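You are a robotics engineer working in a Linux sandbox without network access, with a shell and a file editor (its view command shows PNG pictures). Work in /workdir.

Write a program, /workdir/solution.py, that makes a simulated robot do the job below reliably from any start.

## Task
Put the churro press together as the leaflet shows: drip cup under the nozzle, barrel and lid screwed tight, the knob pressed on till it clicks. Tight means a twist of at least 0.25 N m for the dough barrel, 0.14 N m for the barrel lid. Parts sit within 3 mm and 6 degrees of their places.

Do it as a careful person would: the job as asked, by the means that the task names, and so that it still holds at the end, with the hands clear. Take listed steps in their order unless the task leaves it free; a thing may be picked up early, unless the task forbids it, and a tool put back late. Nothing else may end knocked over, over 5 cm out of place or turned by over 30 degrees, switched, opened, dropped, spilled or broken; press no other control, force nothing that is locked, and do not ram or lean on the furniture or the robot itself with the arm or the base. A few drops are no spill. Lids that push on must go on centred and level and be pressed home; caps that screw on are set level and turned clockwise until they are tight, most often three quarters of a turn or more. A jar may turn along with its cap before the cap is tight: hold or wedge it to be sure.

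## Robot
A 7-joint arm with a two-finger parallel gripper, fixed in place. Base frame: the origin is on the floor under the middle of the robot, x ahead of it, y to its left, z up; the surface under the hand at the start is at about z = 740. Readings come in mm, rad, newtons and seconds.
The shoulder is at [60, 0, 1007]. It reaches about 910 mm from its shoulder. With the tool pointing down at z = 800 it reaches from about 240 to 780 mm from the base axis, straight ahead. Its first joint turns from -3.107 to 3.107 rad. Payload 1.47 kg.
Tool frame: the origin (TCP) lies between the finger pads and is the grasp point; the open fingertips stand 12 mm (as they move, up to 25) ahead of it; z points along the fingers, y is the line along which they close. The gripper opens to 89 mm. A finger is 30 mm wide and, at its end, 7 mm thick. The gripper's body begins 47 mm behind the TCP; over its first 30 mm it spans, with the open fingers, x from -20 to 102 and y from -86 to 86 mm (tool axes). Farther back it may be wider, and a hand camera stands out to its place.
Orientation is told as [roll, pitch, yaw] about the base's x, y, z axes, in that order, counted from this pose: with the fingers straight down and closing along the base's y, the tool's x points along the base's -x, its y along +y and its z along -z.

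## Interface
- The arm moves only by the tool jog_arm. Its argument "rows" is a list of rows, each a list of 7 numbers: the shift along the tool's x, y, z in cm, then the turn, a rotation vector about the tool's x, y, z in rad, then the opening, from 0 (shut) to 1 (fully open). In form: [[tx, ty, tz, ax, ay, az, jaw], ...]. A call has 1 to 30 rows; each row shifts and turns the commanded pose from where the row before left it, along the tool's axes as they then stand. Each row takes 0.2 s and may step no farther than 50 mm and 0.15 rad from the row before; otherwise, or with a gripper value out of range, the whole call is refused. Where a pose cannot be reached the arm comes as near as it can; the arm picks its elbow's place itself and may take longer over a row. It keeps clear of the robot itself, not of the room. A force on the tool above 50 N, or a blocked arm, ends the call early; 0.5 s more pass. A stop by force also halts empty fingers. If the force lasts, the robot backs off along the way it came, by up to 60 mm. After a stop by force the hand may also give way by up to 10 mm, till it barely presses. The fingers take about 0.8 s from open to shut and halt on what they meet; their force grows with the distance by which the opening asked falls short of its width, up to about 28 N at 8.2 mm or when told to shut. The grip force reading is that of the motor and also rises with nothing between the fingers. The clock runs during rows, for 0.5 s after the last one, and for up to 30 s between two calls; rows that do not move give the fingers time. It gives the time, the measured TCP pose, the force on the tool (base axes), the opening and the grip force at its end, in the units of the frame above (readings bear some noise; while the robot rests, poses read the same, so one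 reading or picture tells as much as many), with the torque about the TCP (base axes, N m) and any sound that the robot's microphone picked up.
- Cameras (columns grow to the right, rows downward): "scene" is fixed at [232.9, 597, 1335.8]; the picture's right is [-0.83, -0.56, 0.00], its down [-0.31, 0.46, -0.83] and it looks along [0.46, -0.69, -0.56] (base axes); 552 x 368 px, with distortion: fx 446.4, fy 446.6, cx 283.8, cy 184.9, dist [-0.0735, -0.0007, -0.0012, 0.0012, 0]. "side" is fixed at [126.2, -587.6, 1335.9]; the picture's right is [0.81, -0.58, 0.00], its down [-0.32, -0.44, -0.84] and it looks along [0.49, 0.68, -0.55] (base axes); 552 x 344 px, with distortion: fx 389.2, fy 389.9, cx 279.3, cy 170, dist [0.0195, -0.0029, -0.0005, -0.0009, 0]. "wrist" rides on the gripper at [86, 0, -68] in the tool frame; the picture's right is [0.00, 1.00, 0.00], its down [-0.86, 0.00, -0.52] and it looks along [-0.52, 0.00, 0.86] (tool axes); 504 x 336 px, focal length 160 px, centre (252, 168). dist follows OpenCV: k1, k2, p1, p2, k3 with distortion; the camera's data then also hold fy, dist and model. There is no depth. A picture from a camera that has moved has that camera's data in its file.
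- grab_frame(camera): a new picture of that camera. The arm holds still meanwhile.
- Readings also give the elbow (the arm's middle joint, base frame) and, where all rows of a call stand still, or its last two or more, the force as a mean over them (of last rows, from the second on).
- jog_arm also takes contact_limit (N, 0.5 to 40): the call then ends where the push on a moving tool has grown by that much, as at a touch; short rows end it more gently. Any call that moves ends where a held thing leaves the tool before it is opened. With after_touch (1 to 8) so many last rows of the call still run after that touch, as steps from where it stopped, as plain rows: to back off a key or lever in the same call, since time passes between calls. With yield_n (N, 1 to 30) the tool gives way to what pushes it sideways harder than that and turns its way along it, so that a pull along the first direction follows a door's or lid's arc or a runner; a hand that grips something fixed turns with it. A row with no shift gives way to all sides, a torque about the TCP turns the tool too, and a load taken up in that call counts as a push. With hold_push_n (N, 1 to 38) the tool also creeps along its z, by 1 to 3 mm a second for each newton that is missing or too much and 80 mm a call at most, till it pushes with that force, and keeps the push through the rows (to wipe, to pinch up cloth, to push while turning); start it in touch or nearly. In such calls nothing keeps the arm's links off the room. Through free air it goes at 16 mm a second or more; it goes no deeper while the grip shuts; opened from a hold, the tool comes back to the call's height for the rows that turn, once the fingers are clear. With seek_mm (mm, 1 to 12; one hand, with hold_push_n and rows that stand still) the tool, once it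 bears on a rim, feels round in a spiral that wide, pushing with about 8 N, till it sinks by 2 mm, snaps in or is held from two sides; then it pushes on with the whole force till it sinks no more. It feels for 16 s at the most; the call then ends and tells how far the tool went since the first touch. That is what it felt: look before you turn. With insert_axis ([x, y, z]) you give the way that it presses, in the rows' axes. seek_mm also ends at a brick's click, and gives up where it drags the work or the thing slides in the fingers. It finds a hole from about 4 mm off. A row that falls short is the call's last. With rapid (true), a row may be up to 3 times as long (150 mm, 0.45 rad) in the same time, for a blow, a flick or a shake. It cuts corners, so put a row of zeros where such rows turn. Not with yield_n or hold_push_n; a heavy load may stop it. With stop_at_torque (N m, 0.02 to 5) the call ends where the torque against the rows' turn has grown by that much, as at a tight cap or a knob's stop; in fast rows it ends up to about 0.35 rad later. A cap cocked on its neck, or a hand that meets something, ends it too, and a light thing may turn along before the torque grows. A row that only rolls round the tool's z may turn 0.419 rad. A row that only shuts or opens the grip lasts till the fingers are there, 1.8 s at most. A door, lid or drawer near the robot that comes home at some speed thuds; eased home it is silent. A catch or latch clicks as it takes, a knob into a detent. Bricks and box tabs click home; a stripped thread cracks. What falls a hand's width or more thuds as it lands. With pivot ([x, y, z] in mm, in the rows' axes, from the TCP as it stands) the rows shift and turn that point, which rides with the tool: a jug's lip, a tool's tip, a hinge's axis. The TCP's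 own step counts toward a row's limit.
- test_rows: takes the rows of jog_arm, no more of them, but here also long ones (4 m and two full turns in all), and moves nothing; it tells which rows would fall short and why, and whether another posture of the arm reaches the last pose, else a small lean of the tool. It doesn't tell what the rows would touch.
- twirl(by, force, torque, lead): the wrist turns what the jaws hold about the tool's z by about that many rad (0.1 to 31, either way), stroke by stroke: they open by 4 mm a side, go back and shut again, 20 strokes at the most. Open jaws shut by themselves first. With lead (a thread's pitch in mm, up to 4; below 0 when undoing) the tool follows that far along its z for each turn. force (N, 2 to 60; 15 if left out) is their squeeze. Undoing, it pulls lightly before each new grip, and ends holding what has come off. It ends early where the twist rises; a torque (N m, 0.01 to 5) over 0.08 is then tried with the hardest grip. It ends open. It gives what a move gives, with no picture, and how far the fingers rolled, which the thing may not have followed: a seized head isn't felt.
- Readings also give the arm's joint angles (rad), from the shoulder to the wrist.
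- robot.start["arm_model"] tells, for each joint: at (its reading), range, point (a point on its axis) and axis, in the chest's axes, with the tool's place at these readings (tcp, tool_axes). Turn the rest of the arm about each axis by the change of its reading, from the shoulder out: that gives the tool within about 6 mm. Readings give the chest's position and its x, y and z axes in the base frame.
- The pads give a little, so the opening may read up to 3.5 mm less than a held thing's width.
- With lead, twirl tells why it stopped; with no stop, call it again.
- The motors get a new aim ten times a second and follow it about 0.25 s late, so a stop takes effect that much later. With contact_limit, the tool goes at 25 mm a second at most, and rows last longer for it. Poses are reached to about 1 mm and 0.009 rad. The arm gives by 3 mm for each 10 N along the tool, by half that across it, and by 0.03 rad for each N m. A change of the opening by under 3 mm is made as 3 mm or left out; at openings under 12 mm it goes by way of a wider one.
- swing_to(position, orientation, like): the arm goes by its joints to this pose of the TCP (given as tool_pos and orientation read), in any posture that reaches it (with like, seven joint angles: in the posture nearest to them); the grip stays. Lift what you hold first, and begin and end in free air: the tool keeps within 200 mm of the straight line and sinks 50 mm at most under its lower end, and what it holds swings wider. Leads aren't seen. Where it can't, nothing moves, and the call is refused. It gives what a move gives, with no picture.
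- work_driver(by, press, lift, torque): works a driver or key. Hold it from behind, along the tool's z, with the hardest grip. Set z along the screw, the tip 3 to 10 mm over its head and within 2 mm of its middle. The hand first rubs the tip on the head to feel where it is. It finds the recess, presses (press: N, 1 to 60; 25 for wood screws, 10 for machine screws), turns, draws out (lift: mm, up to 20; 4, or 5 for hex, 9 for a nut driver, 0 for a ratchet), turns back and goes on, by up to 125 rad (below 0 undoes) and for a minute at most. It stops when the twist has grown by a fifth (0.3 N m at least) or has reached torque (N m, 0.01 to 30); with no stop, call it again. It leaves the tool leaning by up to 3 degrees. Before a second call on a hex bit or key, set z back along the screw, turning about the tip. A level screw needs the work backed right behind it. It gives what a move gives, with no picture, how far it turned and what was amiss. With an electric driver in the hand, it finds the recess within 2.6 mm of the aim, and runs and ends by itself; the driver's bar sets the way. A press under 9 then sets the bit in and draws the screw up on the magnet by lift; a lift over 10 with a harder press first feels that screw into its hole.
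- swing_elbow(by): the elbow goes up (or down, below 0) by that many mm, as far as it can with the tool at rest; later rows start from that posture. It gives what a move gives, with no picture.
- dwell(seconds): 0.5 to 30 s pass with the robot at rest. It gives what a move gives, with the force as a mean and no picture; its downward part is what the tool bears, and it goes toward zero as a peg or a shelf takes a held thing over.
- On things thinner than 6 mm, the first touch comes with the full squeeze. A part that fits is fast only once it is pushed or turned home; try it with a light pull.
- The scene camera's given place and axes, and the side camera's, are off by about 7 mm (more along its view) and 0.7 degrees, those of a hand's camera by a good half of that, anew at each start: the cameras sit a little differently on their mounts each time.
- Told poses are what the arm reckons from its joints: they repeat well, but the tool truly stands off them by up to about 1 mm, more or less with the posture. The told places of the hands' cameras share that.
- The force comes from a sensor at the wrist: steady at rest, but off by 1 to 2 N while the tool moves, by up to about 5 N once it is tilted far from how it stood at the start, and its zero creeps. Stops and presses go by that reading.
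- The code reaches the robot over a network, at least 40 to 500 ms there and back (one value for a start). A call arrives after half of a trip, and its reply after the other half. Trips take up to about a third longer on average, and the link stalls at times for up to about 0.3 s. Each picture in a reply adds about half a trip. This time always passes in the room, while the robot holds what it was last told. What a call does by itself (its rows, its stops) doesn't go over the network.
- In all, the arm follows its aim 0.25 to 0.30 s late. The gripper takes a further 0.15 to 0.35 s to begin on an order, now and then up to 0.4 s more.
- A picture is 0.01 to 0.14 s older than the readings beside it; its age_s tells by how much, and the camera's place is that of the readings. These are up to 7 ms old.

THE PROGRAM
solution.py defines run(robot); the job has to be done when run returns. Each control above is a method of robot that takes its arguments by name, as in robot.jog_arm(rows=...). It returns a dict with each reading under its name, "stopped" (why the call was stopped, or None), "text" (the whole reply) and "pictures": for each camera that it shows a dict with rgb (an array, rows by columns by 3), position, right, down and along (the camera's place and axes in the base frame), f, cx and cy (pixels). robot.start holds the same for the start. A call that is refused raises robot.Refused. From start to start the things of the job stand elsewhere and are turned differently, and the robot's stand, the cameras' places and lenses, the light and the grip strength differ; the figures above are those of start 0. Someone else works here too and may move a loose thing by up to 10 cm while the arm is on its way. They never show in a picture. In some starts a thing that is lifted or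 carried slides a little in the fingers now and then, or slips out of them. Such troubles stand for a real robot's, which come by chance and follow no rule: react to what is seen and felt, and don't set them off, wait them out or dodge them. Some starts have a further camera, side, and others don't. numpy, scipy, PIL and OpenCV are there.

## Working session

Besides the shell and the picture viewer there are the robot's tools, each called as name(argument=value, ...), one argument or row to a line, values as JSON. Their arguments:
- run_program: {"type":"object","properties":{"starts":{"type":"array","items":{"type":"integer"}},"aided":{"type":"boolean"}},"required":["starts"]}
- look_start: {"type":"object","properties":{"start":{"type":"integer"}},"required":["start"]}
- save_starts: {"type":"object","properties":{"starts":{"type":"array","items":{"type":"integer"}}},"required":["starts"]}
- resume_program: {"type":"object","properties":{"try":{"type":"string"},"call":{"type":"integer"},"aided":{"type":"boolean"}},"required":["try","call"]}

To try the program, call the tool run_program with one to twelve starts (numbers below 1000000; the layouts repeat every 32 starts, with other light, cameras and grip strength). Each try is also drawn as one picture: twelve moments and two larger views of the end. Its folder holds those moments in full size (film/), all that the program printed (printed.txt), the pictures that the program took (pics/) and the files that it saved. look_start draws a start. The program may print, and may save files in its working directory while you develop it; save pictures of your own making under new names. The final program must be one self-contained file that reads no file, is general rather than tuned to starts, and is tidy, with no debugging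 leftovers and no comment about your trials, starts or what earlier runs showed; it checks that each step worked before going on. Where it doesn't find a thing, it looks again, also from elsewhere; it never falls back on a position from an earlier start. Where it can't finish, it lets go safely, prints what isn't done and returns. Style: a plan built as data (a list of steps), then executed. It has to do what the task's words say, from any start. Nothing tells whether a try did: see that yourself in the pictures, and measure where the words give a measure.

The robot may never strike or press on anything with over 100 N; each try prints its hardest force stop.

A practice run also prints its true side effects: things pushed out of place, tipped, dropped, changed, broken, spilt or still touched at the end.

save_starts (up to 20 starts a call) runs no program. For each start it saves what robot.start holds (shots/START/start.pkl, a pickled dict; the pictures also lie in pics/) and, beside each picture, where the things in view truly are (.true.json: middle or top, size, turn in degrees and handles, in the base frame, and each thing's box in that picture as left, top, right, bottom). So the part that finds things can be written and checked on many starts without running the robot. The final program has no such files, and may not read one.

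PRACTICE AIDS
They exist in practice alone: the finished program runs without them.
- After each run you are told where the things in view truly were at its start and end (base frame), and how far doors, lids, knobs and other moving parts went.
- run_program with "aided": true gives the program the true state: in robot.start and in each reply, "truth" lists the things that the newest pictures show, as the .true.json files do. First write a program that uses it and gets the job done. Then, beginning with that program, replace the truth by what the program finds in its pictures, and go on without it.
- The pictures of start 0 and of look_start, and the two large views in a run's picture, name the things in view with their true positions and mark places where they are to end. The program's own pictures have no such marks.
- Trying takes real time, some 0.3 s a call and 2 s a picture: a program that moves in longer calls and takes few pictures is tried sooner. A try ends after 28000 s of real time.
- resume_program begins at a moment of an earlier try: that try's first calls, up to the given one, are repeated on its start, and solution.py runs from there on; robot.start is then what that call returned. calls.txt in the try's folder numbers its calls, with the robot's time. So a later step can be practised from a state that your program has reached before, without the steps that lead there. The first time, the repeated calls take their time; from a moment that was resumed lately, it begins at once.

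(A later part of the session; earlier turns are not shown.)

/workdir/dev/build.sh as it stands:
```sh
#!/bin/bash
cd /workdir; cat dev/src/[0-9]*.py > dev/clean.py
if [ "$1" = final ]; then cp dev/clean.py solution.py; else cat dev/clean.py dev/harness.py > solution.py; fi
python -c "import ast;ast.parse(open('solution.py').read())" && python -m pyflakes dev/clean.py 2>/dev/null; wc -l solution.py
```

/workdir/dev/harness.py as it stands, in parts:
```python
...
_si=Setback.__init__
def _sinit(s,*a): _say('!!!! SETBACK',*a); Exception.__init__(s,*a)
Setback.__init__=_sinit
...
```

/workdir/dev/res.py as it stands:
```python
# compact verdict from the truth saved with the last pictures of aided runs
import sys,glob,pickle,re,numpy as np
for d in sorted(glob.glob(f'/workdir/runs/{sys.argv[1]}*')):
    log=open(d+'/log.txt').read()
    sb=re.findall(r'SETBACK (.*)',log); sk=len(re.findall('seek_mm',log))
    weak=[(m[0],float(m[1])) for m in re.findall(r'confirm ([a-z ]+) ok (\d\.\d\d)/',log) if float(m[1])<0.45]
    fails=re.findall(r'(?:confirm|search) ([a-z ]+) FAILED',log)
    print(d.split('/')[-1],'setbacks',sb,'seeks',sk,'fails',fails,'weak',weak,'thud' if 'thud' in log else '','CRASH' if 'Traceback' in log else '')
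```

run_program(
  starts=[279,301,310,323,334,345,356,367],
  aided=true,
)

```text
start 279: the program ran to its end; ended at 591 s after 256 calls; force stops 0; side effects: none; picture: runs/053_start279/film.png
truly, at the start (base frame, mm): press stand middle [712.0, 10.0, 787.0], turned 98.0 degrees; drip cup middle [570.0, -175.0, 753.0], turned -90.0 degrees; star nozzle middle [585.0, 305.0, 753.0], turned -90.0 degrees; sealing ring middle [585.0, 218.0, 755.0], turned -90.0 degrees; plunger middle [705.0, 215.0, 827.0], turned -90.0 degrees; cross handle middle [660.0, -220.0, 753.0], turned -90.0 degrees; dough barrel middle [705.0, 300.0, 799.0], turned -90.0 degrees; barrel lid middle [570.0, -262.0, 753.0], turned -90.0 degrees; top knob middle [727.0, -220.0, 756.0], turned -90.0 degrees; grey parts tray middle [645.0, 260.0, 746.0], turned -90.0 degrees
truly, at the end (base frame, mm): press stand middle [687.0, 7.0, 787.0], turned 97.0 degrees; drip cup middle [669.0, 6.0, 763.0], turned -27.0 degrees; star nozzle middle [670.0, 6.0, 809.0], turned -176.0 degrees; sealing ring middle [669.0, 6.0, 821.0], turned 178.0 degrees; plunger middle [670.0, 5.0, 907.0], turned -108.0 degrees; cross handle middle [670.0, 6.0, 973.0], turned -82.0 degrees; dough barrel middle [670.0, 5.0, 879.0], turned -70.0 degrees; barrel lid middle [670.0, 5.0, 933.0], turned -44.0 degrees; top knob middle [670.0, 5.0, 994.0], turned -94.0 degrees; grey spares tray middle [645.0, -220.0, 746.0], turned -90.0 degrees; grey parts tray middle [645.0, 260.0, 746.0], turned -90.0 degrees
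calls 256 pics 61 cpu 58

start 301: the program ran to its end; ended at 569 s after 247 calls; force stops 0; side effects: none; picture: runs/053_start301/film.png
truly, at the start (base frame, mm): press stand middle [675.0, -12.0, 787.0], turned -87.0 degrees; drip cup middle [570.0, -225.0, 753.0], turned -90.0 degrees; star nozzle middle [585.0, 255.0, 753.0], turned -90.0 degrees; sealing ring middle [585.0, 168.0, 755.0], turned -90.0 degrees; plunger middle [705.0, 165.0, 827.0], turned -90.0 degrees; cross handle middle [660.0, -270.0, 753.0], turned -90.0 degrees; dough barrel middle [705.0, 250.0, 799.0], turned -90.0 degrees; barrel lid middle [570.0, -312.0, 753.0], turned -90.0 degrees; top knob middle [727.0, -270.0, 756.0], turned -90.0 degrees; grey parts tray middle [645.0, 210.0, 746.0], turned -90.0 degrees; grey spares tray middle [645.0, -270.0, 746.0], turned -90.0 degrees
truly, at the end (base frame, mm): press stand middle [675.0, -12.0, 787.0], turned -87.0 degrees; drip cup middle [692.0, -10.0, 763.0], turned 12.0 degrees; star nozzle middle [693.0, -11.0, 809.0], turned 169.0 degrees; sealing ring middle [693.0, -10.0, 821.0], turned 178.0 degrees; plunger middle [693.0, -11.0, 907.0], turned -106.0 degrees; cross handle middle [693.0, -12.0, 973.0], turned -87.0 degrees; dough barrel middle [693.0, -11.0, 879.0], turned -134.0 degrees; barrel lid middle [693.0, -11.0, 933.0], turned -45.0 degrees; top knob middle [693.0, -11.0, 994.0], turned -92.0 degrees; grey parts tray middle [645.0, 210.0, 746.0], turned -90.0 degrees; grey spares tray middle [645.0, -270.0, 746.0], turned -90.0 degrees
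calls 247 pics 57 cpu 56

start 310: the program ran to its end; ended at 571 s after 267 calls; force stops 0; side effects: none; picture: runs/053_start310/film.png
truly, at the start (base frame, mm): press stand middle [687.0, -45.0, 787.0], turned -138.0 degrees; drip cup middle [574.0, -228.0, 753.0], turned -90.0 degrees; star nozzle middle [585.0, 255.0, 753.0], turned -90.0 degrees; sealing ring middle [585.0, 168.0, 755.0], turned -90.0 degrees; plunger middle [705.0, 165.0, 827.0], turned -90.0 degrees; cross handle middle [664.0, -273.0, 753.0], turned -90.0 degrees; dough barrel middle [705.0, 250.0, 799.0], turned -90.0 degrees; barrel lid middle [574.0, -315.0, 753.0], turned -90.0 degrees; top knob middle [731.0, -274.0, 756.0], turned -90.0 degrees; grey parts tray middle [645.0, 210.0, 746.0], turned -90.0 degrees
truly, at the end (base frame, mm): press stand middle [687.0, -45.0, 787.0], turned -138.0 degrees; drip cup middle [700.0, -58.0, 763.0], turned -172.0 degrees; star nozzle middle [699.0, -58.0, 809.0], turned -128.0 degrees; sealing ring middle [699.0, -57.0, 821.0], turned 175.0 degrees; plunger middle [699.0, -58.0, 907.0], turned -109.0 degrees; cross handle middle [699.0, -58.0, 973.0], turned 42.0 degrees; dough barrel middle [699.0, -58.0, 879.0], turned -135.0 degrees; barrel lid middle [699.0, -58.0, 933.0], turned -46.0 degrees; top knob middle [699.0, -58.0, 994.0], turned -96.0 degrees; grey parts tray middle [645.0, 210.0, 746.0], turned -90.0 degrees
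calls 267 pics 67 cpu 80

start 323: the program ran to its end; ended at 515 s after 247 calls; force stops 0; side effects: none; picture: runs/053_start323/film.png
truly, at the start (base frame, mm): press stand middle [668.0, -113.0, 787.0], turned -1.0 degrees; drip cup middle [570.0, -325.0, 753.0], turned -90.0 degrees; star nozzle middle [584.0, 153.0, 753.0], turned -87.0 degrees; sealing ring middle [589.0, 66.0, 755.0], turned -87.0 degrees; plunger middle [709.0, 70.0, 827.0], turned -87.0 degrees; cross handle middle [660.0, -370.0, 753.0], turned -90.0 degrees; dough barrel middle [704.0, 155.0, 799.0], turned -87.0 degrees; barrel lid middle [570.0, -412.0, 753.0], turned -90.0 degrees; top knob middle [727.0, -370.0, 756.0], turned -90.0 degrees; grey parts tray middle [646.0, 112.0, 746.0], turned -87.0 degrees
truly, at the end (base frame, mm): press stand middle [668.0, -112.0, 787.0], turned -1.0 degrees; drip cup middle [668.0, -95.0, 763.0], turned 55.0 degrees; star nozzle middle [668.0, -94.0, 809.0], turned -173.0 degrees; sealing ring middle [667.0, -95.0, 821.0], turned 160.0 degrees; plunger middle [668.0, -95.0, 907.0], turned -101.0 degrees; cross handle middle [668.0, -95.0, 973.0], turned -2.0 degrees; dough barrel middle [668.0, -95.0, 879.0], turned -144.0 degrees; barrel lid middle [668.0, -95.0, 933.0], turned -56.0 degrees; top knob middle [668.0, -95.0, 994.0], turned -87.0 degrees; grey parts tray middle [646.0, 112.0, 746.0], turned -87.0 degrees
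calls 247 pics 58 cpu 58

start 334: the program ran to its end; ended at 552 s after 242 calls; force stops 0; side effects: none; picture: runs/053_start334/film.png
truly, at the start (base frame, mm): press stand middle [685.0, -71.0, 787.0], turned 169.0 degrees; drip cup middle [572.0, -231.0, 753.0], turned -92.0 degrees; star nozzle middle [589.0, 251.0, 753.0], turned -90.0 degrees; sealing ring middle [589.0, 164.0, 755.0], turned -90.0 degrees; plunger middle [709.0, 161.0, 827.0], turned -90.0 degrees; cross handle middle [661.0, -279.0, 753.0], turned -92.0 degrees; dough barrel middle [709.0, 246.0, 799.0], turned -90.0 degrees; barrel lid middle [569.0, -318.0, 753.0], turned -92.0 degrees; top knob middle [728.0, -281.0, 756.0], turned -92.0 degrees; grey spares tray middle [646.0, -279.0, 746.0], turned -92.0 degrees
truly, at the end (base frame, mm): press stand middle [685.0, -71.0, 787.0], turned 169.0 degrees; drip cup middle [682.0, -89.0, 763.0], turned 134.0 degrees; star nozzle middle [682.0, -88.0, 809.0], turned -156.0 degrees; sealing ring middle [683.0, -89.0, 821.0], turned 172.0 degrees; plunger middle [683.0, -88.0, 907.0], turned -113.0 degrees; cross handle middle [683.0, -88.0, 973.0], turned -10.0 degrees; dough barrel middle [682.0, -88.0, 879.0], turned -139.0 degrees; barrel lid middle [682.0, -88.0, 933.0], turned -53.0 degrees; top knob middle [683.0, -88.0, 994.0], turned -102.0 degrees; grey parts tray middle [649.0, 206.0, 746.0], turned -90.0 degrees
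calls 242 pics 59 cpu 60

start 345: the program ran to its end; ended at 504 s after 239 calls; force stops 0; side effects: none; picture: runs/053_start345/film.png
truly, at the start (base frame, mm): press stand middle [679.0, -13.0, 787.0], turned 22.0 degrees; drip cup middle [570.0, -225.0, 753.0], turned -90.0 degrees; star nozzle middle [585.0, 255.0, 753.0], turned -90.0 degrees; sealing ring middle [585.0, 168.0, 755.0], turned -90.0 degrees; plunger middle [705.0, 165.0, 827.0], turned -90.0 degrees; cross handle middle [660.0, -270.0, 753.0], turned -90.0 degrees; dough barrel middle [705.0, 250.0, 799.0], turned -90.0 degrees; barrel lid middle [570.0, -312.0, 753.0], turned -90.0 degrees; top knob middle [727.0, -270.0, 756.0], turned -90.0 degrees; grey spares tray middle [645.0, -270.0, 746.0], turned -90.0 degrees
truly, at the end (base frame, mm): press stand middle [679.0, -13.0, 787.0], turned 22.0 degrees; drip cup middle [671.0, 3.0, 763.0], turned -9.0 degrees; star nozzle middle [672.0, 4.0, 809.0], turned -148.0 degrees; sealing ring middle [672.0, 4.0, 821.0], turned -179.0 degrees; plunger middle [672.0, 3.0, 907.0], turned -104.0 degrees; cross handle middle [673.0, 4.0, 973.0], turned 21.0 degrees; dough barrel middle [672.0, 3.0, 879.0], turned -131.0 degrees; barrel lid middle [672.0, 3.0, 933.0], turned -50.0 degrees; top knob middle [672.0, 3.0, 994.0], turned -79.0 degrees; grey parts tray middle [645.0, 210.0, 746.0], turned -90.0 degrees; grey spares tray middle [645.0, -270.0, 746.0], turned -90.0 degrees
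calls 239 pics 57 cpu 56

start 356: the program ran to its end; ended at 521 s after 259 calls; force stops 0; side effects: none; picture: runs/053_start356/film.png
truly, at the start (base frame, mm): press stand middle [638.0, -30.0, 787.0], turned -90.0 degrees; drip cup middle [564.0, -227.0, 753.0], turned -89.0 degrees; star nozzle middle [572.0, 247.0, 753.0], turned -87.0 degrees; sealing ring middle [578.0, 161.0, 755.0], turned -87.0 degrees; plunger middle [697.0, 165.0, 827.0], turned -87.0 degrees; cross handle middle [655.0, -270.0, 753.0], turned -89.0 degrees; dough barrel middle [692.0, 249.0, 799.0], turned -87.0 degrees; barrel lid middle [566.0, -314.0, 753.0], turned -89.0 degrees; top knob middle [722.0, -269.0, 756.0], turned -89.0 degrees; grey parts tray middle [635.0, 206.0, 746.0], turned -87.0 degrees
truly, at the end (base frame, mm): press stand middle [638.0, -30.0, 787.0], turned -89.0 degrees; drip cup middle [656.0, -31.0, 763.0], turned -35.0 degrees; star nozzle middle [655.0, -30.0, 809.0], turned -180.0 degrees; sealing ring middle [656.0, -29.0, 821.0], turned 180.0 degrees; plunger middle [656.0, -31.0, 907.0], turned -104.0 degrees; cross handle middle [656.0, -30.0, 973.0], turned -89.0 degrees; dough barrel middle [656.0, -30.0, 879.0], turned -137.0 degrees; barrel lid middle [656.0, -30.0, 933.0], turned -71.0 degrees; top knob middle [656.0, -31.0, 994.0], turned -100.0 degrees; grey parts tray middle [635.0, 206.0, 746.0], turned -87.0 degrees; grey spares tray middle [640.0, -270.0, 746.0], turned -89.0 degrees
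While trying to screw the dough barrel tight: the dough barrel slid in the fingers
calls 259 pics 60 cpu 60

start 367: the program ran to its end; ended at 730 s after 292 calls; force stops 0; side effects: none; picture: runs/053_start367/film.png
truly, at the start (base frame, mm): press stand middle [635.0, -30.0, 787.0], turned -90.0 degrees; drip cup middle [565.0, -230.0, 753.0], turned -89.0 degrees; star nozzle middle [585.0, 255.0, 753.0], turned -90.0 degrees; sealing ring middle [585.0, 168.0, 755.0], turned -90.0 degrees; plunger middle [705.0, 165.0, 827.0], turned -90.0 degrees; cross handle middle [656.0, -273.0, 753.0], turned -89.0 degrees; dough barrel middle [705.0, 250.0, 799.0], turned -90.0 degrees; barrel lid middle [566.0, -317.0, 753.0], turned -89.0 degrees; top knob middle [723.0, -272.0, 756.0], turned -89.0 degrees; grey parts tray middle [645.0, 210.0, 746.0], turned -90.0 degrees
truly, at the end (base frame, mm): press stand middle [636.0, -30.0, 787.0], turned -90.0 degrees; drip cup middle [654.0, -31.0, 763.0], turned -38.0 degrees; star nozzle middle [654.0, -31.0, 809.0], turned -152.0 degrees; sealing ring middle [653.0, -31.0, 821.0], turned 171.0 degrees; plunger middle [654.0, -30.0, 907.0], turned -107.0 degrees; cross handle middle [654.0, -30.0, 973.0], turned -91.0 degrees; dough barrel middle [653.0, -30.0, 879.0], turned -137.0 degrees; barrel lid middle [653.0, -30.0, 933.0], turned -55.0 degrees; top knob middle [654.0, -30.0, 994.0], turned -96.0 degrees; grey parts tray middle [645.0, 210.0, 746.0], turned -90.0 degrees; grey spares tray middle [641.0, -274.0, 746.0], turned -89.0 degrees
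calls 292 pics 68 cpu 77
```

```bash
cd /workdir; sed -i 's/<0.45\]/<0.3]/' dev/res.py; python dev/res.py 053; cat dev/src/1_geometry.py dev/src/2_shapes.py
```

```text
053_start279 setbacks [] seeks 0 fails [] weak []  
053_start301 setbacks [] seeks 0 fails [] weak []  
053_start310 setbacks [] seeks 1 fails ['star nozzle', 'star nozzle'] weak []  
053_start323 setbacks [] seeks 1 fails [] weak []  
053_start334 setbacks [] seeks 2 fails [] weak []  
053_start345 setbacks [] seeks 0 fails [] weak []  
053_start356 setbacks ['the dough barrel slid in the fingers'] seeks 1 fails [] weak [('dough barrel', 0.18), ('top knob', 0.28)]  
053_start367 setbacks [] seeks 1 fails ['cross handle', 'cross handle'] weak []  
"""Puts the churro press together, finding its parts with the hand camera.

The job is the list PLAN near the end of this file, and run() works through it.
Lengths are in mm, angles in rad and forces in N; places are in the robot's base frame.
"""
import re
from contextlib import suppress
from dataclasses import dataclass, replace
from itertools import product

import cv2
import numpy as np
from scipy.ndimage import gaussian_filter, map_coordinates
from scipy.spatial.transform import Rotation

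PI = np.pi
UP = np.array([0.0, 0.0, 1.0])
TABLE = 740.0


# ------------------------------------------------------------------ geometry

def turn(vector):
    return Rotation.from_rotvec(vector).as_matrix()


def heading(angle):
    return np.array([np.cos(angle), np.sin(angle), 0.0])


def wrap(angle, period=2 * PI):
    return (angle + period / 2) % period - period / 2


def length(vectors):
    return np.linalg.norm(vectors, axis=-1)


@dataclass(frozen=True)
class Frame:
    """A place p with axes R (as columns)."""
    p: np.ndarray
    R: np.ndarray

    @staticmethod
    def upright(p, yaw=0.0):
        return Frame(np.array(p, float), turn(yaw * UP))

    def __call__(self, points):
        return np.asarray(points, float) @ self.R.T + self.p

    def __matmul__(self, other):
        return Frame(self(other.p), self.R @ other.R)

    def local(self, points):
        return (points - self.p) @ self.R

    def inverse(self):
        return Frame(-self.p @ self.R, self.R.T)

    def nudged(self, step):
        """Shifted by step[:3] and turned about its own origin by step[3:] hundredths of a rad."""
        return Frame(self.p + step[:3], turn(step[3:] / 100) @ self.R)

    @property
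    def yaw(self):
        return np.arctan2(self.R[1, 0], self.R[0, 0])

    @property
    def tilt(self):
        return np.arccos(np.clip(self.R[2, 2], -1, 1))


def slab(start, way, low, high):
    """The stretch of start + t * way that lies between low and high."""
    way = np.where(np.abs(way) < 1e-9, 1e-9, way)
    a, b = (low - start) / way, (high - start) / way
    return np.minimum(a, b), np.maximum(a, b)


def segment(a, b, spacing):
    count = int(np.clip(length(b - a) / spacing, 3, 36))
    share = (np.arange(count)[:, None] + 0.5) / count
    return a + share * (b - a), np.tile((b - a) / length(b - a), (count, 1))


def circle(middle, radius, spacing):
    angles = np.linspace(0, 2 * PI, int(np.clip(2 * PI * radius / spacing, 12, 72)), endpoint=False)
    out = np.stack([np.cos(angles), np.sin(angles), 0 * angles], 1)
    return middle + radius * out, np.cross(UP, out)


@dataclass(frozen=True)
class Tube:
    """An upright cylinder, perhaps bored; lines names those of its edges that show in a picture."""
    radius: float
    bottom: float
    top: float
    bore: float = 0.0
    lines: tuple = ("top", "bore", "foot", "mouth", "sides")
    x: float = 0.0
    y: float = 0.0

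    def edges(self, eye, spacing):
        rims = {"top": (self.radius, self.top), "bore": (self.bore, self.top),
                "foot": (self.radius, self.bottom), "mouth": (self.bore, self.bottom)}
        found = [circle(np.array([self.x, self.y, z]), radius, spacing)
                 for name, (radius, z) in rims.items() if name in self.lines and radius > 0]
        away = np.hypot(eye[0] - self.x, eye[1] - self.y)
        if "sides" in self.lines and away > 1.2 * self.radius:
            for sign in (-1, 1):
                angle = np.arctan2(eye[1] - self.y, eye[0] - self.x) + sign * np.arccos(self.radius / away)
                side = self.radius * heading(angle) + (self.x, self.y, 0)
                found.append(segment(side + self.bottom * UP, side + self.top * UP, 1.5 * spacing))
        return found

    def hides(self, points, eye, grow):
        way = eye - points
        first, last = slab(points[:, 2], way[:, 2], self.bottom - grow, self.top + grow)
        first, last = np.maximum(first, 0), np.minimum(last, 1)
        start, way = points[:, :2] - (self.x, self.y), way[:, :2]
        nearest = np.clip(-(start * way).sum(1) / ((way * way).sum(1) + 1e-9), first, last)
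        radii = [length(start + t[:, None] * way) for t in (nearest, first, last)]
        return (first < last) & (radii[0] < self.radius + grow) & (np.maximum(*radii[1:]) > self.bore - grow)

    def distance(self, points):
        radial = length(points[..., :2] - (self.x, self.y)) - self.radius
        axial = np.maximum(self.bottom - points[..., 2], points[..., 2] - self.top)
        return np.hypot(np.maximum(radial, 0), np.maximum(axial, 0)) + np.minimum(np.maximum(radial, axial), 0)

    def skin(self):
        heights = np.linspace(self.bottom, self.top, 2 + int((self.top - self.bottom) / 20))
        return np.vstack([circle(np.array([self.x, self.y, z]), self.radius, 14)[0] for z in heights])

    def face(self):
        """Points on the top face."""
        shares = (0.5,) if self.radius - self.bore < 9 else (0.35, 0.7)
        return np.vstack([circle(np.array([self.x, self.y, self.top]), self.bore + s * (self.radius - self.bore), 5)[0]
                          for s in shares])

    def coat(self):
        """Points all over the outside, away from the edges."""
        heights = np.linspace(self.bottom, self.top, 3 + int((self.top - self.bottom) / 35))[1:-1]
        return np.vstack([self.face(), self.face() + (self.bottom - self.top) * UP,
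                          *(circle(np.array([self.x, self.y, z]), self.radius, 4)[0] for z in heights)])


@dataclass(frozen=True)
class Ball(Tube):
    """A flattened ball that fills a cylinder; only the upper half of its outline shows."""

    def unit(self, points, grow=0.0):
        half = (self.top - self.bottom) / 2
        return (points - (self.top - half) * UP) / (np.array([self.radius, self.radius, half]) + grow)

    def edges(self, eye, spacing):
        eye, half = self.unit(eye), (self.top - self.bottom) / 2
        axes = Rotation.align_vectors([eye], [UP])[0].as_matrix().T * (self.radius, self.radius, half)
        points, tangents = circle(UP / length(eye), np.sqrt(1 - length(eye) ** -2), spacing / self.radius)
        shows = points @ axes[:, 2] > 0
        return [(points[shows] @ axes + (self.top - half) * UP, tangents[shows] @ axes)]

    def hides(self, points, eye, grow):
        start, way = self.unit(points, grow), self.unit(eye, grow) - self.unit(points, grow)
        nearest = np.clip(-(start * way).sum(1) / (way * way).sum(1), 0, 1)
        return length(start + nearest[:, None] * way) < 1

    def coat(self):
        half = (self.top - self.bottom) / 2
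        return np.vstack([circle((self.top - half + half * np.sin(angle)) * UP, self.radius * np.cos(angle), 4)[0]
                          for angle in (-0.5, 0.2, 0.7, 1.2)])


@dataclass(frozen=True)
class Block:
    """A box, given by its spans along x, y and z."""
    x: tuple
    y: tuple
    z: tuple
    lines: tuple = ("top", "foot")

    @property
    def spans(self):
        return np.sort([self.x, self.y, self.z], 1).T.astype(float)

    @property
    def top(self):
        return max(self.z)

    def outline(self, z, spacing):
        corners = [np.array([self.x[i], self.y[j], z], float) for i, j in ((0, 0), (1, 0), (1, 1), (0, 1))]
        return [segment(corners[k - 1], corners[k], spacing) for k in range(4)]

    def edges(self, eye, spacing):
        return [line for name, z in zip(("foot", "top"), self.z) if name in self.lines
                for line in self.outline(z, spacing)]

    def hides(self, points, eye, grow):
        low, high = self.spans
        first, last = slab(points, eye - points, low - grow, high + grow)
        return np.maximum(first.max(1), 0) < np.minimum(last.min(1), 1)

    def distance(self, points):
        low, high = self.spans
        out = np.maximum(low - points, points - high)
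        return length(np.maximum(out, 0)) + np.minimum(out.max(-1), 0)

    def skin(self):
        low, high = self.spans
        grid = np.array(list(product(*(np.linspace(a, b, 2 + int((b - a) / 13)) for a, b in zip(low, high)))))
        return grid[((grid == low) | (grid == high)).any(1)]

    def face(self):
        low, high = self.spans
        return np.array([[*(low + (u, v, 0) * (high - low))[:2], self.top]
                         for u, v in product(np.linspace(0.1, 0.9, 8), np.linspace(0.15, 0.85, 6))])

    def coat(self):
        return np.vstack([self.face(), self.face() + (min(self.z) - self.top) * UP,
                          *(points for points, _ in self.outline(np.mean(self.z), 20))])


@dataclass(frozen=True)
class Rim(Block):
    """The low wall round a tray."""
    WALL = 8

    def hides(self, points, eye, grow):
        return np.zeros(len(points), bool)

    def distance(self, points):
        low, high = self.spans
        inside = np.minimum(points - low, high - points)[..., :2].min(-1)
        return np.maximum(super().distance(points), inside - self.WALL)


@dataclass(frozen=True)
class Mapped:
    """A solid as it looks when it is turned or squashed by a matrix, then shifted."""
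    solid: object
    matrix: np.ndarray
    shift: np.ndarray = 0.0

    @property
    def top(self):
        return self.skin()[:, 2].max()

    def forth(self, points):
        return points @ self.matrix.T + self.shift

    def back(self, points):
        return (points - self.shift) @ np.linalg.inv(self.matrix).T

    def edges(self, eye, spacing):
        return [(self.forth(points), tangents @ self.matrix.T)
                for points, tangents in self.solid.edges(self.back(eye), spacing)]

    def hides(self, points, eye, grow):
        return self.solid.hides(self.back(points), self.back(eye), grow)

    def skin(self):
        return self.forth(self.solid.skin())

    def face(self):
        return self.forth(self.solid.face())

    def coat(self):
        return self.forth(self.solid.coat())


# ------------------------------------------------------------------ the things

# Middle and spread of each colour in (red - green) / sum, (green - blue) / sum and log brightness.
COLOURS = {"red": ((0.29, 0.015, 4.7), (0.14, 0.04, 0.9)), "white": ((0.0, 0.0, 5.35), (0.04, 0.04, 0.55)),
           "brass": ((0.10, 0.22, 4.6), (0.06, 0.06, 0.7)), "orange": ((0.21, 0.135, 4.7), (0.07, 0.04, 0.65)),
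           "wood": ((0.055, 0.095, 5.4), (0.045, 0.05, 0.3)), "black": ((0.0, 0.0, 3.6), (0.05, 0.05, 0.7)),
           "steel": ((0.02, 0.01, 5.1), (0.05, 0.05, 0.7)), "slate": ((-0.02, -0.02, 4.7), (0.04, 0.04, 0.6)),
           "paper": ((0.0, 0.0, 5.2), (0.04, 0.04, 0.4)), "rosy": ((0.05, 0.015, 4.7), (0.05, 0.04, 0.7))}


@dataclass(frozen=True)
class Shape:
    """Solids about the middle of a thing's underside. It is searched for by the top face of the first."""
    colour: str
    solids: tuple
    period: float = 0.0      # the turn after which it looks the same again; 0 for round things
    rest: float = 4.0        # height of its underside over the table, as it is laid out
    shiny: bool = False      # glare may take its colour away
    faint: bool = False      # its outline is too faint between the fingers to tell its distance
    falls: tuple = ()        # the turns from upright, as rotation vectors, with which it may come to rest after a fall

    @property
    def height(self):
        return max(solid.top for solid in self.solids)

    def distance(self, points):
        return np.min([solid.distance(points) for solid in self.solids], 0)

    def skin(self):
        return np.vstack([solid.skin() for solid in self.solids])


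UPRIGHT, ON_SIDE, ON_HEAD = (0, 0, 0), (0, PI / 2, 0), (0, PI, 0)
# The stand's origin lies under its collar; its x axis points to the front, where the cup goes in.
STAND = Shape("red", period=2 * PI, rest=0.0, solids=(
    Block((-49.5, 85.3), (-80, 80), (0, 10.5), lines=("top",)),
    Tube(33, 64, 94, bore=27.5, lines=("top", "bore", "sides")),
    Tube(33, 64, 91.8, bore=25.3, lines=("bore",)),
    Tube(33, 64, 72, bore=15, lines=()),
    Tube(8, 12, 84, y=60, lines=("top",)),
    Tube(8, 12, 84, y=-60, lines=("top",)),
    Block((-7, 7), (32, 60), (66, 82), lines=()),
    Block((-7, 7), (-60, -32), (66, 82), lines=()),
    Block((-33, 28), (30, 34), (12, 20), lines=()),
    Block((-33, 28), (-34, -30), (12, 20), lines=())))
CUP = Shape("white", (Tube(28, 0, 18, bore=24.8, lines=("top", "bore")), Tube(26, 0, 2, lines=("foot",))),
            falls=(ON_HEAD, ON_SIDE))
SHADED_CUP = replace(CUP, colour="rosy")
NOZZLE = Shape("brass", (Tube(24.5, 11.5, 18, bore=8, lines=("top", "foot")), Tube(12, 0, 11.5, lines=())),
               falls=((0, 0.75, 0), ON_HEAD, ON_SIDE))
RING = Shape("orange", (Tube(24.5, 0, 6, bore=16.7),), rest=12.0)
SUNK_RING = Shape("orange", (replace(RING.solids[0], lines=("bore",)),))
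BARREL = Shape("steel", (Tube(24.5, 0, 110, bore=21.8),), falls=(ON_SIDE,))
ROD = Shape("steel", (Tube(3.2, 139, 166, lines=("top", "sides")), Tube(4.8, 16, 139, lines=("sides",))))
PLUNGER = Shape("white", (Tube(20.5, 0, 16), *ROD.solids), falls=((0, 1.69, 0),))
LID = Shape("red", falls=(ON_HEAD, ON_SIDE), solids=(
    Tube(29, 10, 19, bore=7, lines=("top", "bore", "mouth")),
    Tube(29, 0, 19, bore=25.5, lines=("foot", "mouth", "sides"))))
HANDLE = Shape("wood", period=PI, falls=((PI / 2, 0, 0),), solids=(
    Block((-60, 60), (-11, 11), (0, 18)), Tube(6, 0, 17.9, bore=3.9, lines=("bore",))))
KNOB = Shape("black", faint=True, falls=((0, 1.43, 0),), solids=(
    Ball(13.1, 8.7, 24.3), Tube(10.8, 0, 10, lines=("foot", "sides"))))
TRAY_FLOOR, TRAY_GREY = 4.0, (108, 111, 114)
TRAY = Shape("slate", (Rim((-130, 130), (-100, 100), (0, 13), lines=("foot",)),), period=PI, rest=0.0)
LEAFLET_FOOT = Shape("paper", (Block((0, 20), (-210, 210), (0, 1), lines=("top",)),), period=PI, rest=0.0)
LEAFLET = Shape("paper", (Block((0, 40), (-215, 215), (0, 320)),))
LEAFLET_LEAN = 0.58


def fingertip(opening):
    """How far the fingertips stand ahead of the TCP."""
    return np.sqrt(55 ** 2 - (opening / 2 - 9) ** 2) - 29.9


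def fingers(opening):
    """The fingers with their links, in the tool frame."""
    half, tip = opening / 2, fingertip(opening)
    return [Block((-width, width), (side * half, side * (half + thick)), (tip - far, tip - near), lines=())
            for side in (-1, 1)
            for width, thick, near, far in ((15, 7.5, 0, 18), (15, 14, 18, 42), (12, 26, 42, 62), (12, 42, 62, 95))]


HAND_BODY = (Block((-21, 21), (-50, 50), (-77, -46)), Block((-34, 34), (-52, 52), (-170, -77)),
             Block((-56, -30), (-22, 22), (-130, -80)), Block((20, 85), (-10, 10), (-115, -77)),
             Block((68, 102), (-18, 18), (-88, -50)))


@dataclass(frozen=True)
class Pads:
    """The outline of the finger pads as the hand camera sees it."""
    opening: float
    LINES = np.array([((11, 0, -2.4), (-11, 0, -2.4)), ((-14, 0, -6), (-14, 0, -34)), ((15, 3, -2.2), (15, 5.5, -2.2)),
                      ((15, 7.7, -4), (15, 7.7, -16)), ((15, 8.8, -22), (15, 8.8, -40))])

    def edges(self, eye, spacing):
        lines = self.LINES + (0, self.opening / 2, fingertip(self.opening))
        return [segment(*(line * (1, side, 1)), spacing) for line in lines for side in (-1, 1)]

    def hides(self, points, eye, grow):
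        return np.zeros(len(points), bool)


@dataclass(eq=False)
class Thing:
    name: str
    shape: Shape
    pose: Frame = None

    @property
    def middle(self):
        return self.pose(self.shape.height / 2 * UP)

    def skin(self):
        return self.pose(self.shape.skin())

    def distance(self, points):
        return self.shape.distance(self.pose.local(points))

    def covers(self, point):
        """Whether the thing lies over or under a point; the stand's plate is left out, as things may lie on it."""
        x, y, _ = self.pose.local(point)
        solids = self.shape.solids[self.shape is STAND:]
        return any(solid.distance(np.array([x, y, solid.top - 0.5])) < 3 for solid in solids)
```

View /workdir/dev/leaf.png

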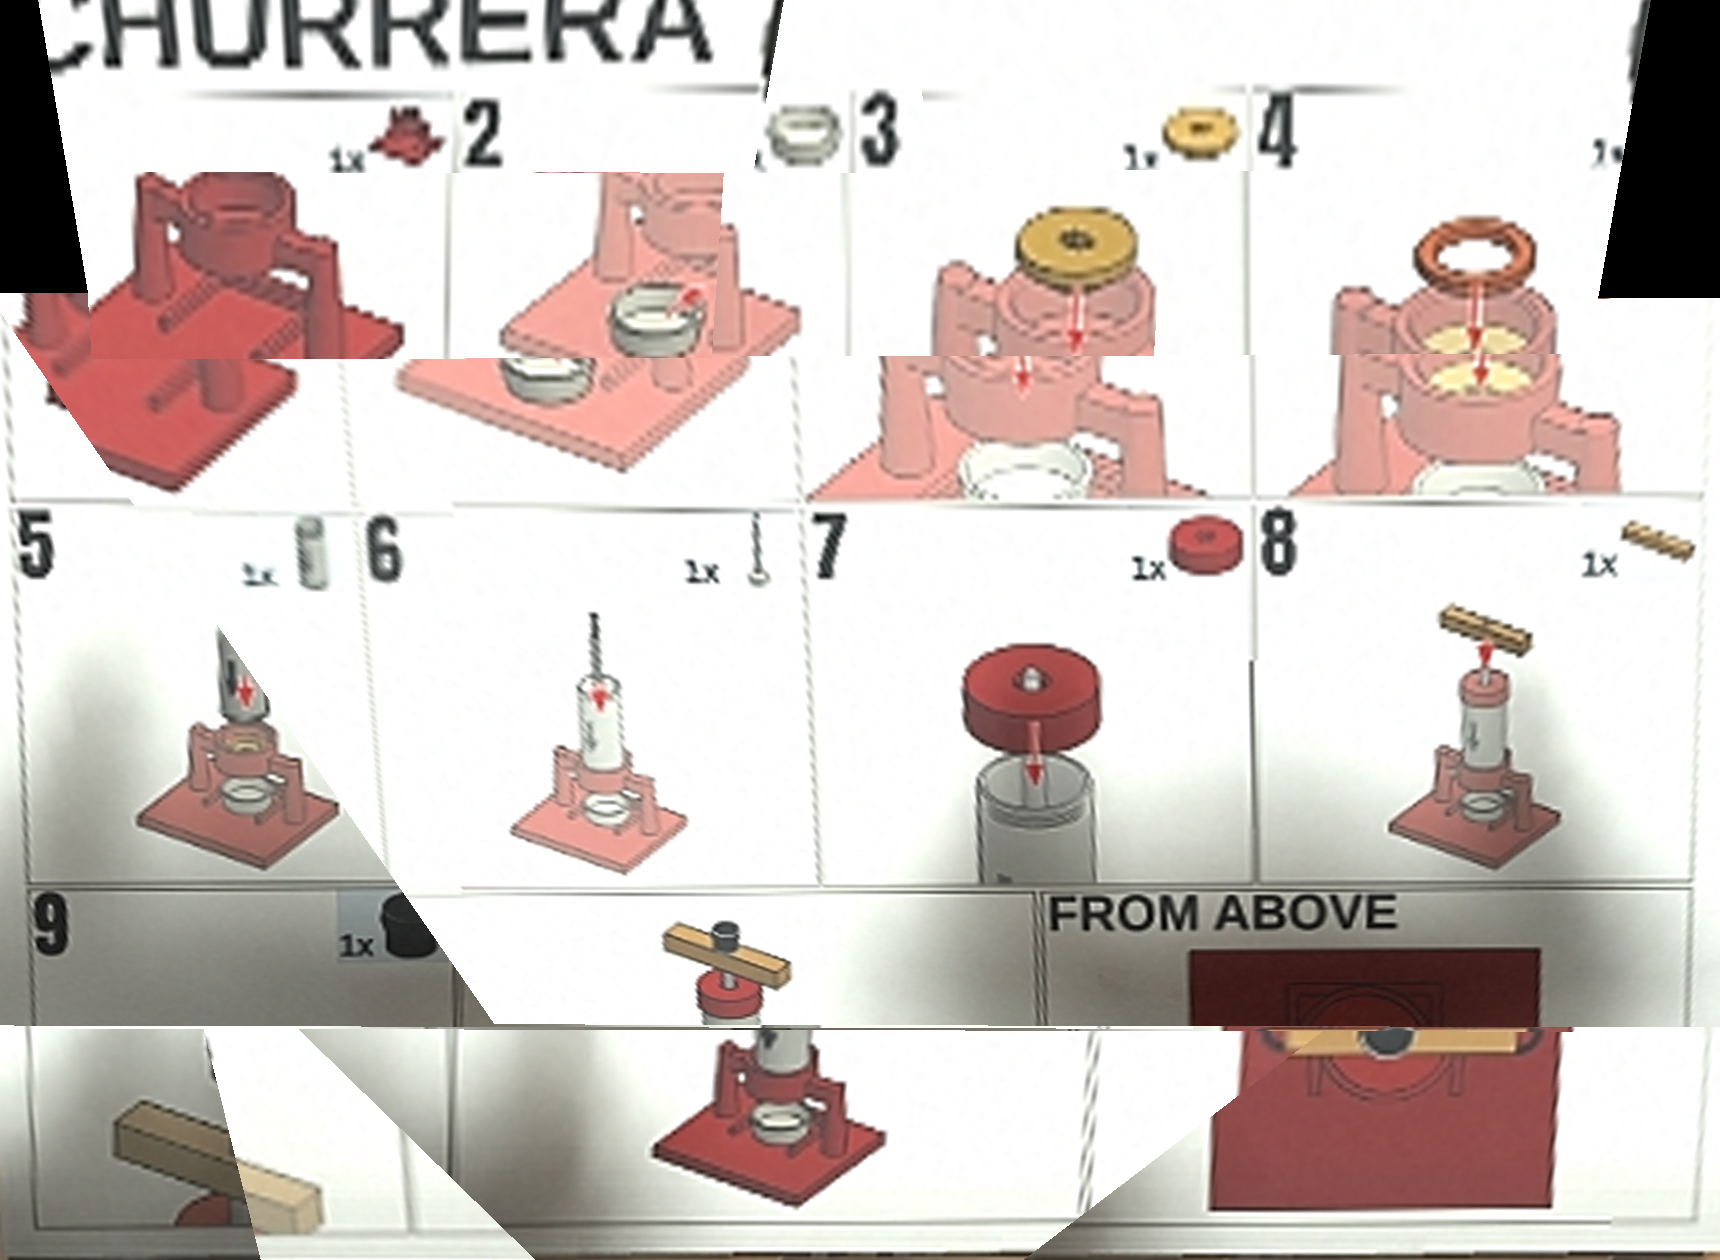

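```bash
cd /workdir; for r in 038 039 040 041 042 043 044 045 046 047 048 049 050 051 053; do for d in runs/${r}_*; do [ -f $d/log.txt ] && { n=$(grep -c "== pick" $d/log.txt); s=$(grep -h SETBACK $d/log.txt | sed 's/!!!! SETBACK //' | sort | uniq -c | tr -s ' ' | tr '\n' ';' | cut -c1-200); t=$(grep -c "== turn_up" $d/log.txt); th=$(grep -c thud $d/log.txt); [ -n "$s" ] && echo "$(basename $d) picks=$n turnups=$t thuds=$th $s"; }; done; done; ls -d runs/0{38,39,4?,51,53}_* | wc -l
```

```text
038_start1 picks=0 turnups=0 thuds=0  1 the stand has moved; 6 there is no place for the stand within reach;
038_start2 picks=9 turnups=0 thuds=1  1 the sealing ring is not in the fingers as it should be;
040_start0 picks=5 turnups=2 thuds=2  1 there is no room for the hand;
040_start3 picks=4 turnups=3 thuds=1  3 there is no room for the hand;
040_start4 picks=4 turnups=3 thuds=1  3 there is no room for the hand;
040_start5 picks=5 turnups=0 thuds=1  3 the barrel lid is not found; 1 there is no room for the hand;
041_start3 picks=3 turnups=1 thuds=0  5 the arm did not get where it was sent;
041_start5 picks=7 turnups=0 thuds=2  1 the arm was stopped: stopped in row 5: the held thing left the tool; the commanded pose is now the measured one;
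041_start8 picks=8 turnups=0 thuds=1  3 the arm did not get where it was sent;
042_start3 picks=5 turnups=0 thuds=1  1 the fingers did not close on the top knob;
042_start8 picks=7 turnups=4 thuds=2  2 the fingers did not close on the top knob;
043_start16 picks=9 turnups=0 thuds=0  1 the sealing ring did not come up with the hand;
043_start17 picks=9 turnups=0 thuds=0  1 the arm was stopped: stopped in row 4: the held thing left the tool; the commanded pose is now the measured one;
043_start19 picks=9 turnups=0 thuds=0  1 the arm was stopped: stopped in row 5: the held thing left the tool; the commanded pose is now the measured one;
044_start24 picks=8 turnups=0 thuds=0  2 the stand has moved;
044_start29 picks=9 turnups=0 thuds=0  1 the arm was stopped: stopped in row 4: the held thing left the tool; the commanded pose is now the measured one;
044_start30 picks=9 turnups=0 thuds=1  1 the arm was stopped: stopped in row 7: the held thing left the tool; the commanded pose is now the measured one;
045_start100 picks=9 turnups=0 thuds=0  1 the fingers did not close on the barrel lid;
045_start102 picks=6 turnups=28 thuds=0  5 the drip cup can't be taken upright; 1 the drip cup is not in its place;
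045_start97 picks=9 turnups=0 thuds=1  1 the arm was stopped: stopped in row 6: the held thing left the tool; the commanded pose is now the measured one;
045_start98 picks=12 turnups=0 thuds=0  6 the cross handle can't be taken upright;
051_start102 picks=8 turnups=0 thuds=0  1 the arm was stopped: stopped in row 2: the held thing left the tool; the commanded pose is now the measured one; 2 the stand has moved;
051_start206 picks=9 turnups=0 thuds=0  1 the arm was stopped: stopped in row 4: the held thing left the tool; the commanded pose is now the measured one;
051_start239 picks=9 turnups=0 thuds=0  1 the sealing ring did not come up with the hand;
051_start279 picks=6 turnups=0 thuds=0  6 there is no room for the hand;
053_start356 picks=9 turnups=0 thuds=0  1 the dough barrel slid in the fingers;
63
```

```bash
cd /workdir; n=$(grep -n "SETBACK" runs/053_start356/log.txt | head -1 | cut -d: -f1); sed -n "$((n-16)),$((n+40))p" runs/053_start356/log.txt | cut -c1-230
```

```text
#100 jog_8  t168.9 [692.0, 250.8, 947.2] [0.0, -0.005, -2.559] F[0.1, 0.4, 0.0] o88.7 g0.1  
#101 jog_2  t170.4 [692.8, 249.8, 945.2] [-0.005, 0.003, -2.569] F[-0.2, 0.2, 0.4] o70.8 g0.0  
#102 PIC 25
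     confirm dough barrel ok 0.68/0.86 [692.7 249.5 743.8] y0.1 tilt0.0 d[-0.3 -0.7  0. ] err[ 0.7  0.5 -0.2] true[692.0, 249.0, 799.0] y-87 tilt0
     confirm plunger ok 0.71/0.94 [697.8 164.2 743.5] y-0.0 tilt0.0 d[-0.  -0.6  0. ] err[ 0.8 -0.8 -0.5] true[697.0, 165.0, 827.0] y-87 tilt0
#103 jog_3  t172.7 [692.9, 249.0, 890.7] [0.007, -0.002, -2.569] F[0.2, 0.4, 0.2] o70.8 g0.1  
#104 PIC 26
     confirm dough barrel ok 0.52/0.84 [692.8 249.4 744.2] y0.1 tilt0.0 d[ 0.1 -0.1  0.4] err[0.8 0.4 0.2] true[692.0, 249.0, 799.0] y-87 tilt0
#105 jog_12 {'contact_limit': 5.0} t175.9 [692.9, 249.0, 845.1] [0.007, -0.002, -2.569] F[0.1, 0.1, 0.3] o70.8 g0.1  
#106 jog_1  t177.8 [692.7, 249.3, 845.2] [0.007, 0.0, -2.567] F[-0.05, 0.27, 0.23] o48.7 g27.8  
#107 jog_4  t179.2 [692.4, 249.2, 869.8] [0.0, -0.005, -2.567] F[0.0, 0.2, 0.1] o48.7 g27.0  
#108 PIC 27
     confirm dough barrel ok 0.18/0.70 0.25/0.76 0.27/0.78 0.26/0.77 0.26/0.76 0.39/0.83 [693.2 250.  746.3] y32.9 tilt0.7 d[  1.3   0.7 -22.1] err[-0.1  0.3  1.3] true[693.0, 249.0, 800.0] y-89 tilt1
#109 jog_13 {'contact_limit': 3.0} t181.5 [693.4, 249.1, 868.3] [0.0, -0.002, -2.569] F[0.3, 0.4, 0.0] o48.7 g27.3 stopped in row 4: the force on the tool changed by as much as was asked; the commanded pose now lies on the row's l
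== let_go 
#110 jog_1  t182.7 [693.4, 249.1, 868.3] [0.0, -0.002, -2.569] F[0.02, 0.26, 0.01] o69.3 g0.0  
!!!! SETBACK the dough barrel slid in the fingers
== recover dough barrel
#111 jog_1  t183.9 [693.4, 249.1, 868.3] [0.0, -0.002, -2.569] F[0.01, 0.27, -0.04] o83.2 g0.0  
#112 jog_4  t185.3 [692.7, 249.6, 897.8] [0.0, -0.002, -2.567] F[-0.1, 0.2, 0.1] o83.2 g0.0  
== measure_stand 
== present dough barrel
== pick dough barrel
== take dough barrel
#113 jog_2  t187.8 [694.7, 248.7, 892.3] [0.0, -0.004, -2.569] F[0.0, 0.1, 0.1] o71.3 g0.0  
#114 PIC 28
     confirm dough barrel ok 0.52/0.84 [694.  248.1 744.4] y32.9 tilt0.0 d[-0.1 -1.3 -0.6] err[1.  0.1 0.4] true[693.0, 248.0, 799.0] y-88 tilt0
#115 jog_2  t189.0 [694.7, 248.7, 892.3] [0.0, -0.004, -2.569] F[0.0, 0.0, 0.1] o71.3 g0.2  
#116 jog_2  t190.0 [693.5, 248.5, 892.3] [0.0, -0.002, -2.569] F[0.3, -0.1, 0.0] o71.3 g0.2  
#117 jog_12 {'contact_limit': 5.0} t193.0 [693.7, 248.0, 843.7] [0.0, -0.004, -2.569] F[0.1, 0.3, 0.0] o71.3 g0.1  
#118 jog_2  t194.0 [693.3, 247.8, 845.2] [0.0, -0.002, -2.569] F[-0.1, 0.3, -0.1] o71.3 g0.1  
#119 jog_1  t195.9 [693.3, 247.9, 845.3] [0.0, -0.002, -2.569] F[0.03, 0.21, 0.04] o48.7 g27.8  
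#120 jog_4  t197.3 [693.7, 248.0, 869.9] [0.0, -0.004, -2.569] F[0.0, 0.0, -1.5] o48.7 g28.2  
#121 PIC 29
     confirm dough barrel ok 0.59/0.77 0.49/0.76 0.35/0.75 0.34/0.75 0.34/0.75 0.21/0.76 [694.3 248.3 769.3] y33.0 tilt0.4 d[0.3 0.1 0.4] err[-0.   0.1  0.3] true[694.0, 248.0, 824.0] y-88 tilt0
#122 jog_5  t199.6 [693.3, 248.0, 959.7] [0.0, -0.004, -2.567] F[-0.1, 0.3, -1.4] o48.7 g27.6  
#123 jog_8  t201.8 [585.2, 94.2, 959.3] [-0.004, -0.005, -2.879] F[0.5, 0.2, -1.4] o48.7 g27.9  
#124 jog_6  t203.6 [634.0, -28.8, 961.0] [0.002, -0.005, 3.091] F[0.0, 0.0, -1.6] o48.7 g27.9  
#125 jog_2  t204.6 [634.2, -28.8, 960.6] [-0.002, -0.014, 3.093] F[0.4, 0.3, -1.5] o48.7 g28.5  
#126 PIC 30
     confirm dough barrel ok 0.62/0.66 0.62/0.67 0.33/0.64 0.29/0.61 0.30/0.60 0.21/0.60 [634.4 -28.5 859.7] y-2.7 tilt0.1 d[0.7 0.1 0.4] err[0.4 0.4 0.7] true[634.0, -29.0, 914.0] y-124 tilt1
     confirm press ok 0.60/0.74 [656.4 -30.2 740.5] y-179.4 tilt0.0 d[0.9 0.2 0.5] err[ 0.4 -0.4  0.5] true[638.0, -30.0, 787.0] y-90 tilt0
#127 jog_4  t206.5 [656.2, -30.6, 941.5] [-0.002, -0.014, 3.093] F[-0.2, 0.2, -1.4] o48.7 g27.6  
#128 PIC 31
     confirm dough barrel ok 0.67/0.63 0.68/0.63 0.38/0.60 0.34/0.58 0.32/0.58 0.27/0.58 [656.2 -30.5 840.6] y-2.7 tilt0.1 d[0.3 0.  0.4] err[0.1 0.4 0.6] true[656.0, -31.0, 895.0] y-124 tilt1
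#129 jog_2  t208.2 [655.5, -31.5, 938.8] [-0.002, -0.014, 3.091] F[0.1, 0.1, -1.2] o48.7 g28.3  
#130 jog_2  t209.2 [656.1, -30.3, 938.2] [-0.002, -0.014, 3.093] F[-0.1, 0.1, -1.3] o48.7 g27.4  
== insert dough barrel
#131 jog_8 {'contact_limit': 4.0} t211.4 [655.6, -30.2, 931.5] [-0.002, -0.014, 3.091] F[-0.7, 0.3, -0.3] o48.7 g28.1 stopped in row 8: the force on the tool changed by as much as was asked; the commanded pose now lies on the row'
#132 jog_5 {'hold_push_n': 6} t212.9 [655.5, -30.2, 931.5] [-0.002, -0.014, 3.091] F[-1.77, 0.4, 3.23] o48.7 g28.2  
#133 PIC 32
     confirm dough barrel ok 0.65/0.62 0.66/0.62 0.35/0.57 0.33/0.57 0.35/0.56 0.26/0.51 [656.7 -30.2 830.9] y-2.7 tilt0.8 d[ 1.5 -0.2  0.5] err[ 0.  -0.3  0.9] true[656.0, -30.0, 885.0] y-125 tilt0
== let_go 
#134 jog_1  t215.1 [655.5, -30.2, 931.5] [-0.002, -0.014, 3.093] F[0.17, 0.25, 0.03] o61.2 g0.2  
#135 jog_2  t216.1 [655.6, -30.4, 927.4] [0.004, -0.005, 3.093] F[0.1, 0.2, -0.2] o61.2 g0.0  
#136 jog_2  t217.1 [655.8, -31.5, 931.4] [0.004, -0.005, 3.091] F[0.1, -0.1, -0.1] o61.2 g0.1  
#137 jog_2  t218.1 [655.5, -30.0, 931.5] [0.004, -0.005, 3.093] F[0.0, 0.1, -0.1] o61.2 g0.0  
```

```bash
cd /workdir; dev/build.sh final; grep -n "truth\|pickle\|open(" solution.py; cp -r dev/src dev/src_054; md5sum solution.py
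cat > dev/judge.py <<'EOF'
# usage: paste "truly" lines on stdin or give the folder prefix; measures the end state against the stand's axis
import sys,re,numpy as np
Z={'drip cup':763,'star nozzle':809,'sealing ring':821,'dough barrel':879,'plunger':907,'barrel lid':933,'cross handle':973,'top knob':994}
def parse(l): return {m[0].strip():(np.array(eval(m[1])),float(m[2])) for m in re.findall(r'([a-z ]+) middle (\[.*?\]), turned (-?[\d.]+)',l.split('): ',1)[1])}
def judge(a,b):
    s,e=parse(a),parse(b); c,y=e['press stand']; ax=c[:2]+18*np.array([np.cos(np.radians(y+90)),np.sin(np.radians(y+90))])
    off={n:np.linalg.norm(e[n][0]-np.r_[ax,z]) for n,z in Z.items()}
    return max(off.values()),max(off,key=off.get),abs((e['cross handle'][1]-y+90)%180-90),np.linalg.norm(c-s['press stand'][0])
EOF
ls runs/053_start279
```

```text
1867 solution.py
11c738a52da9915e30313b9b14ba1a9f  solution.py
calls.txt
film
film.png
fits.pkl
log.txt
pics
printed.txt
shots.pkl
solution.py
start.pkl
states.pkl
```

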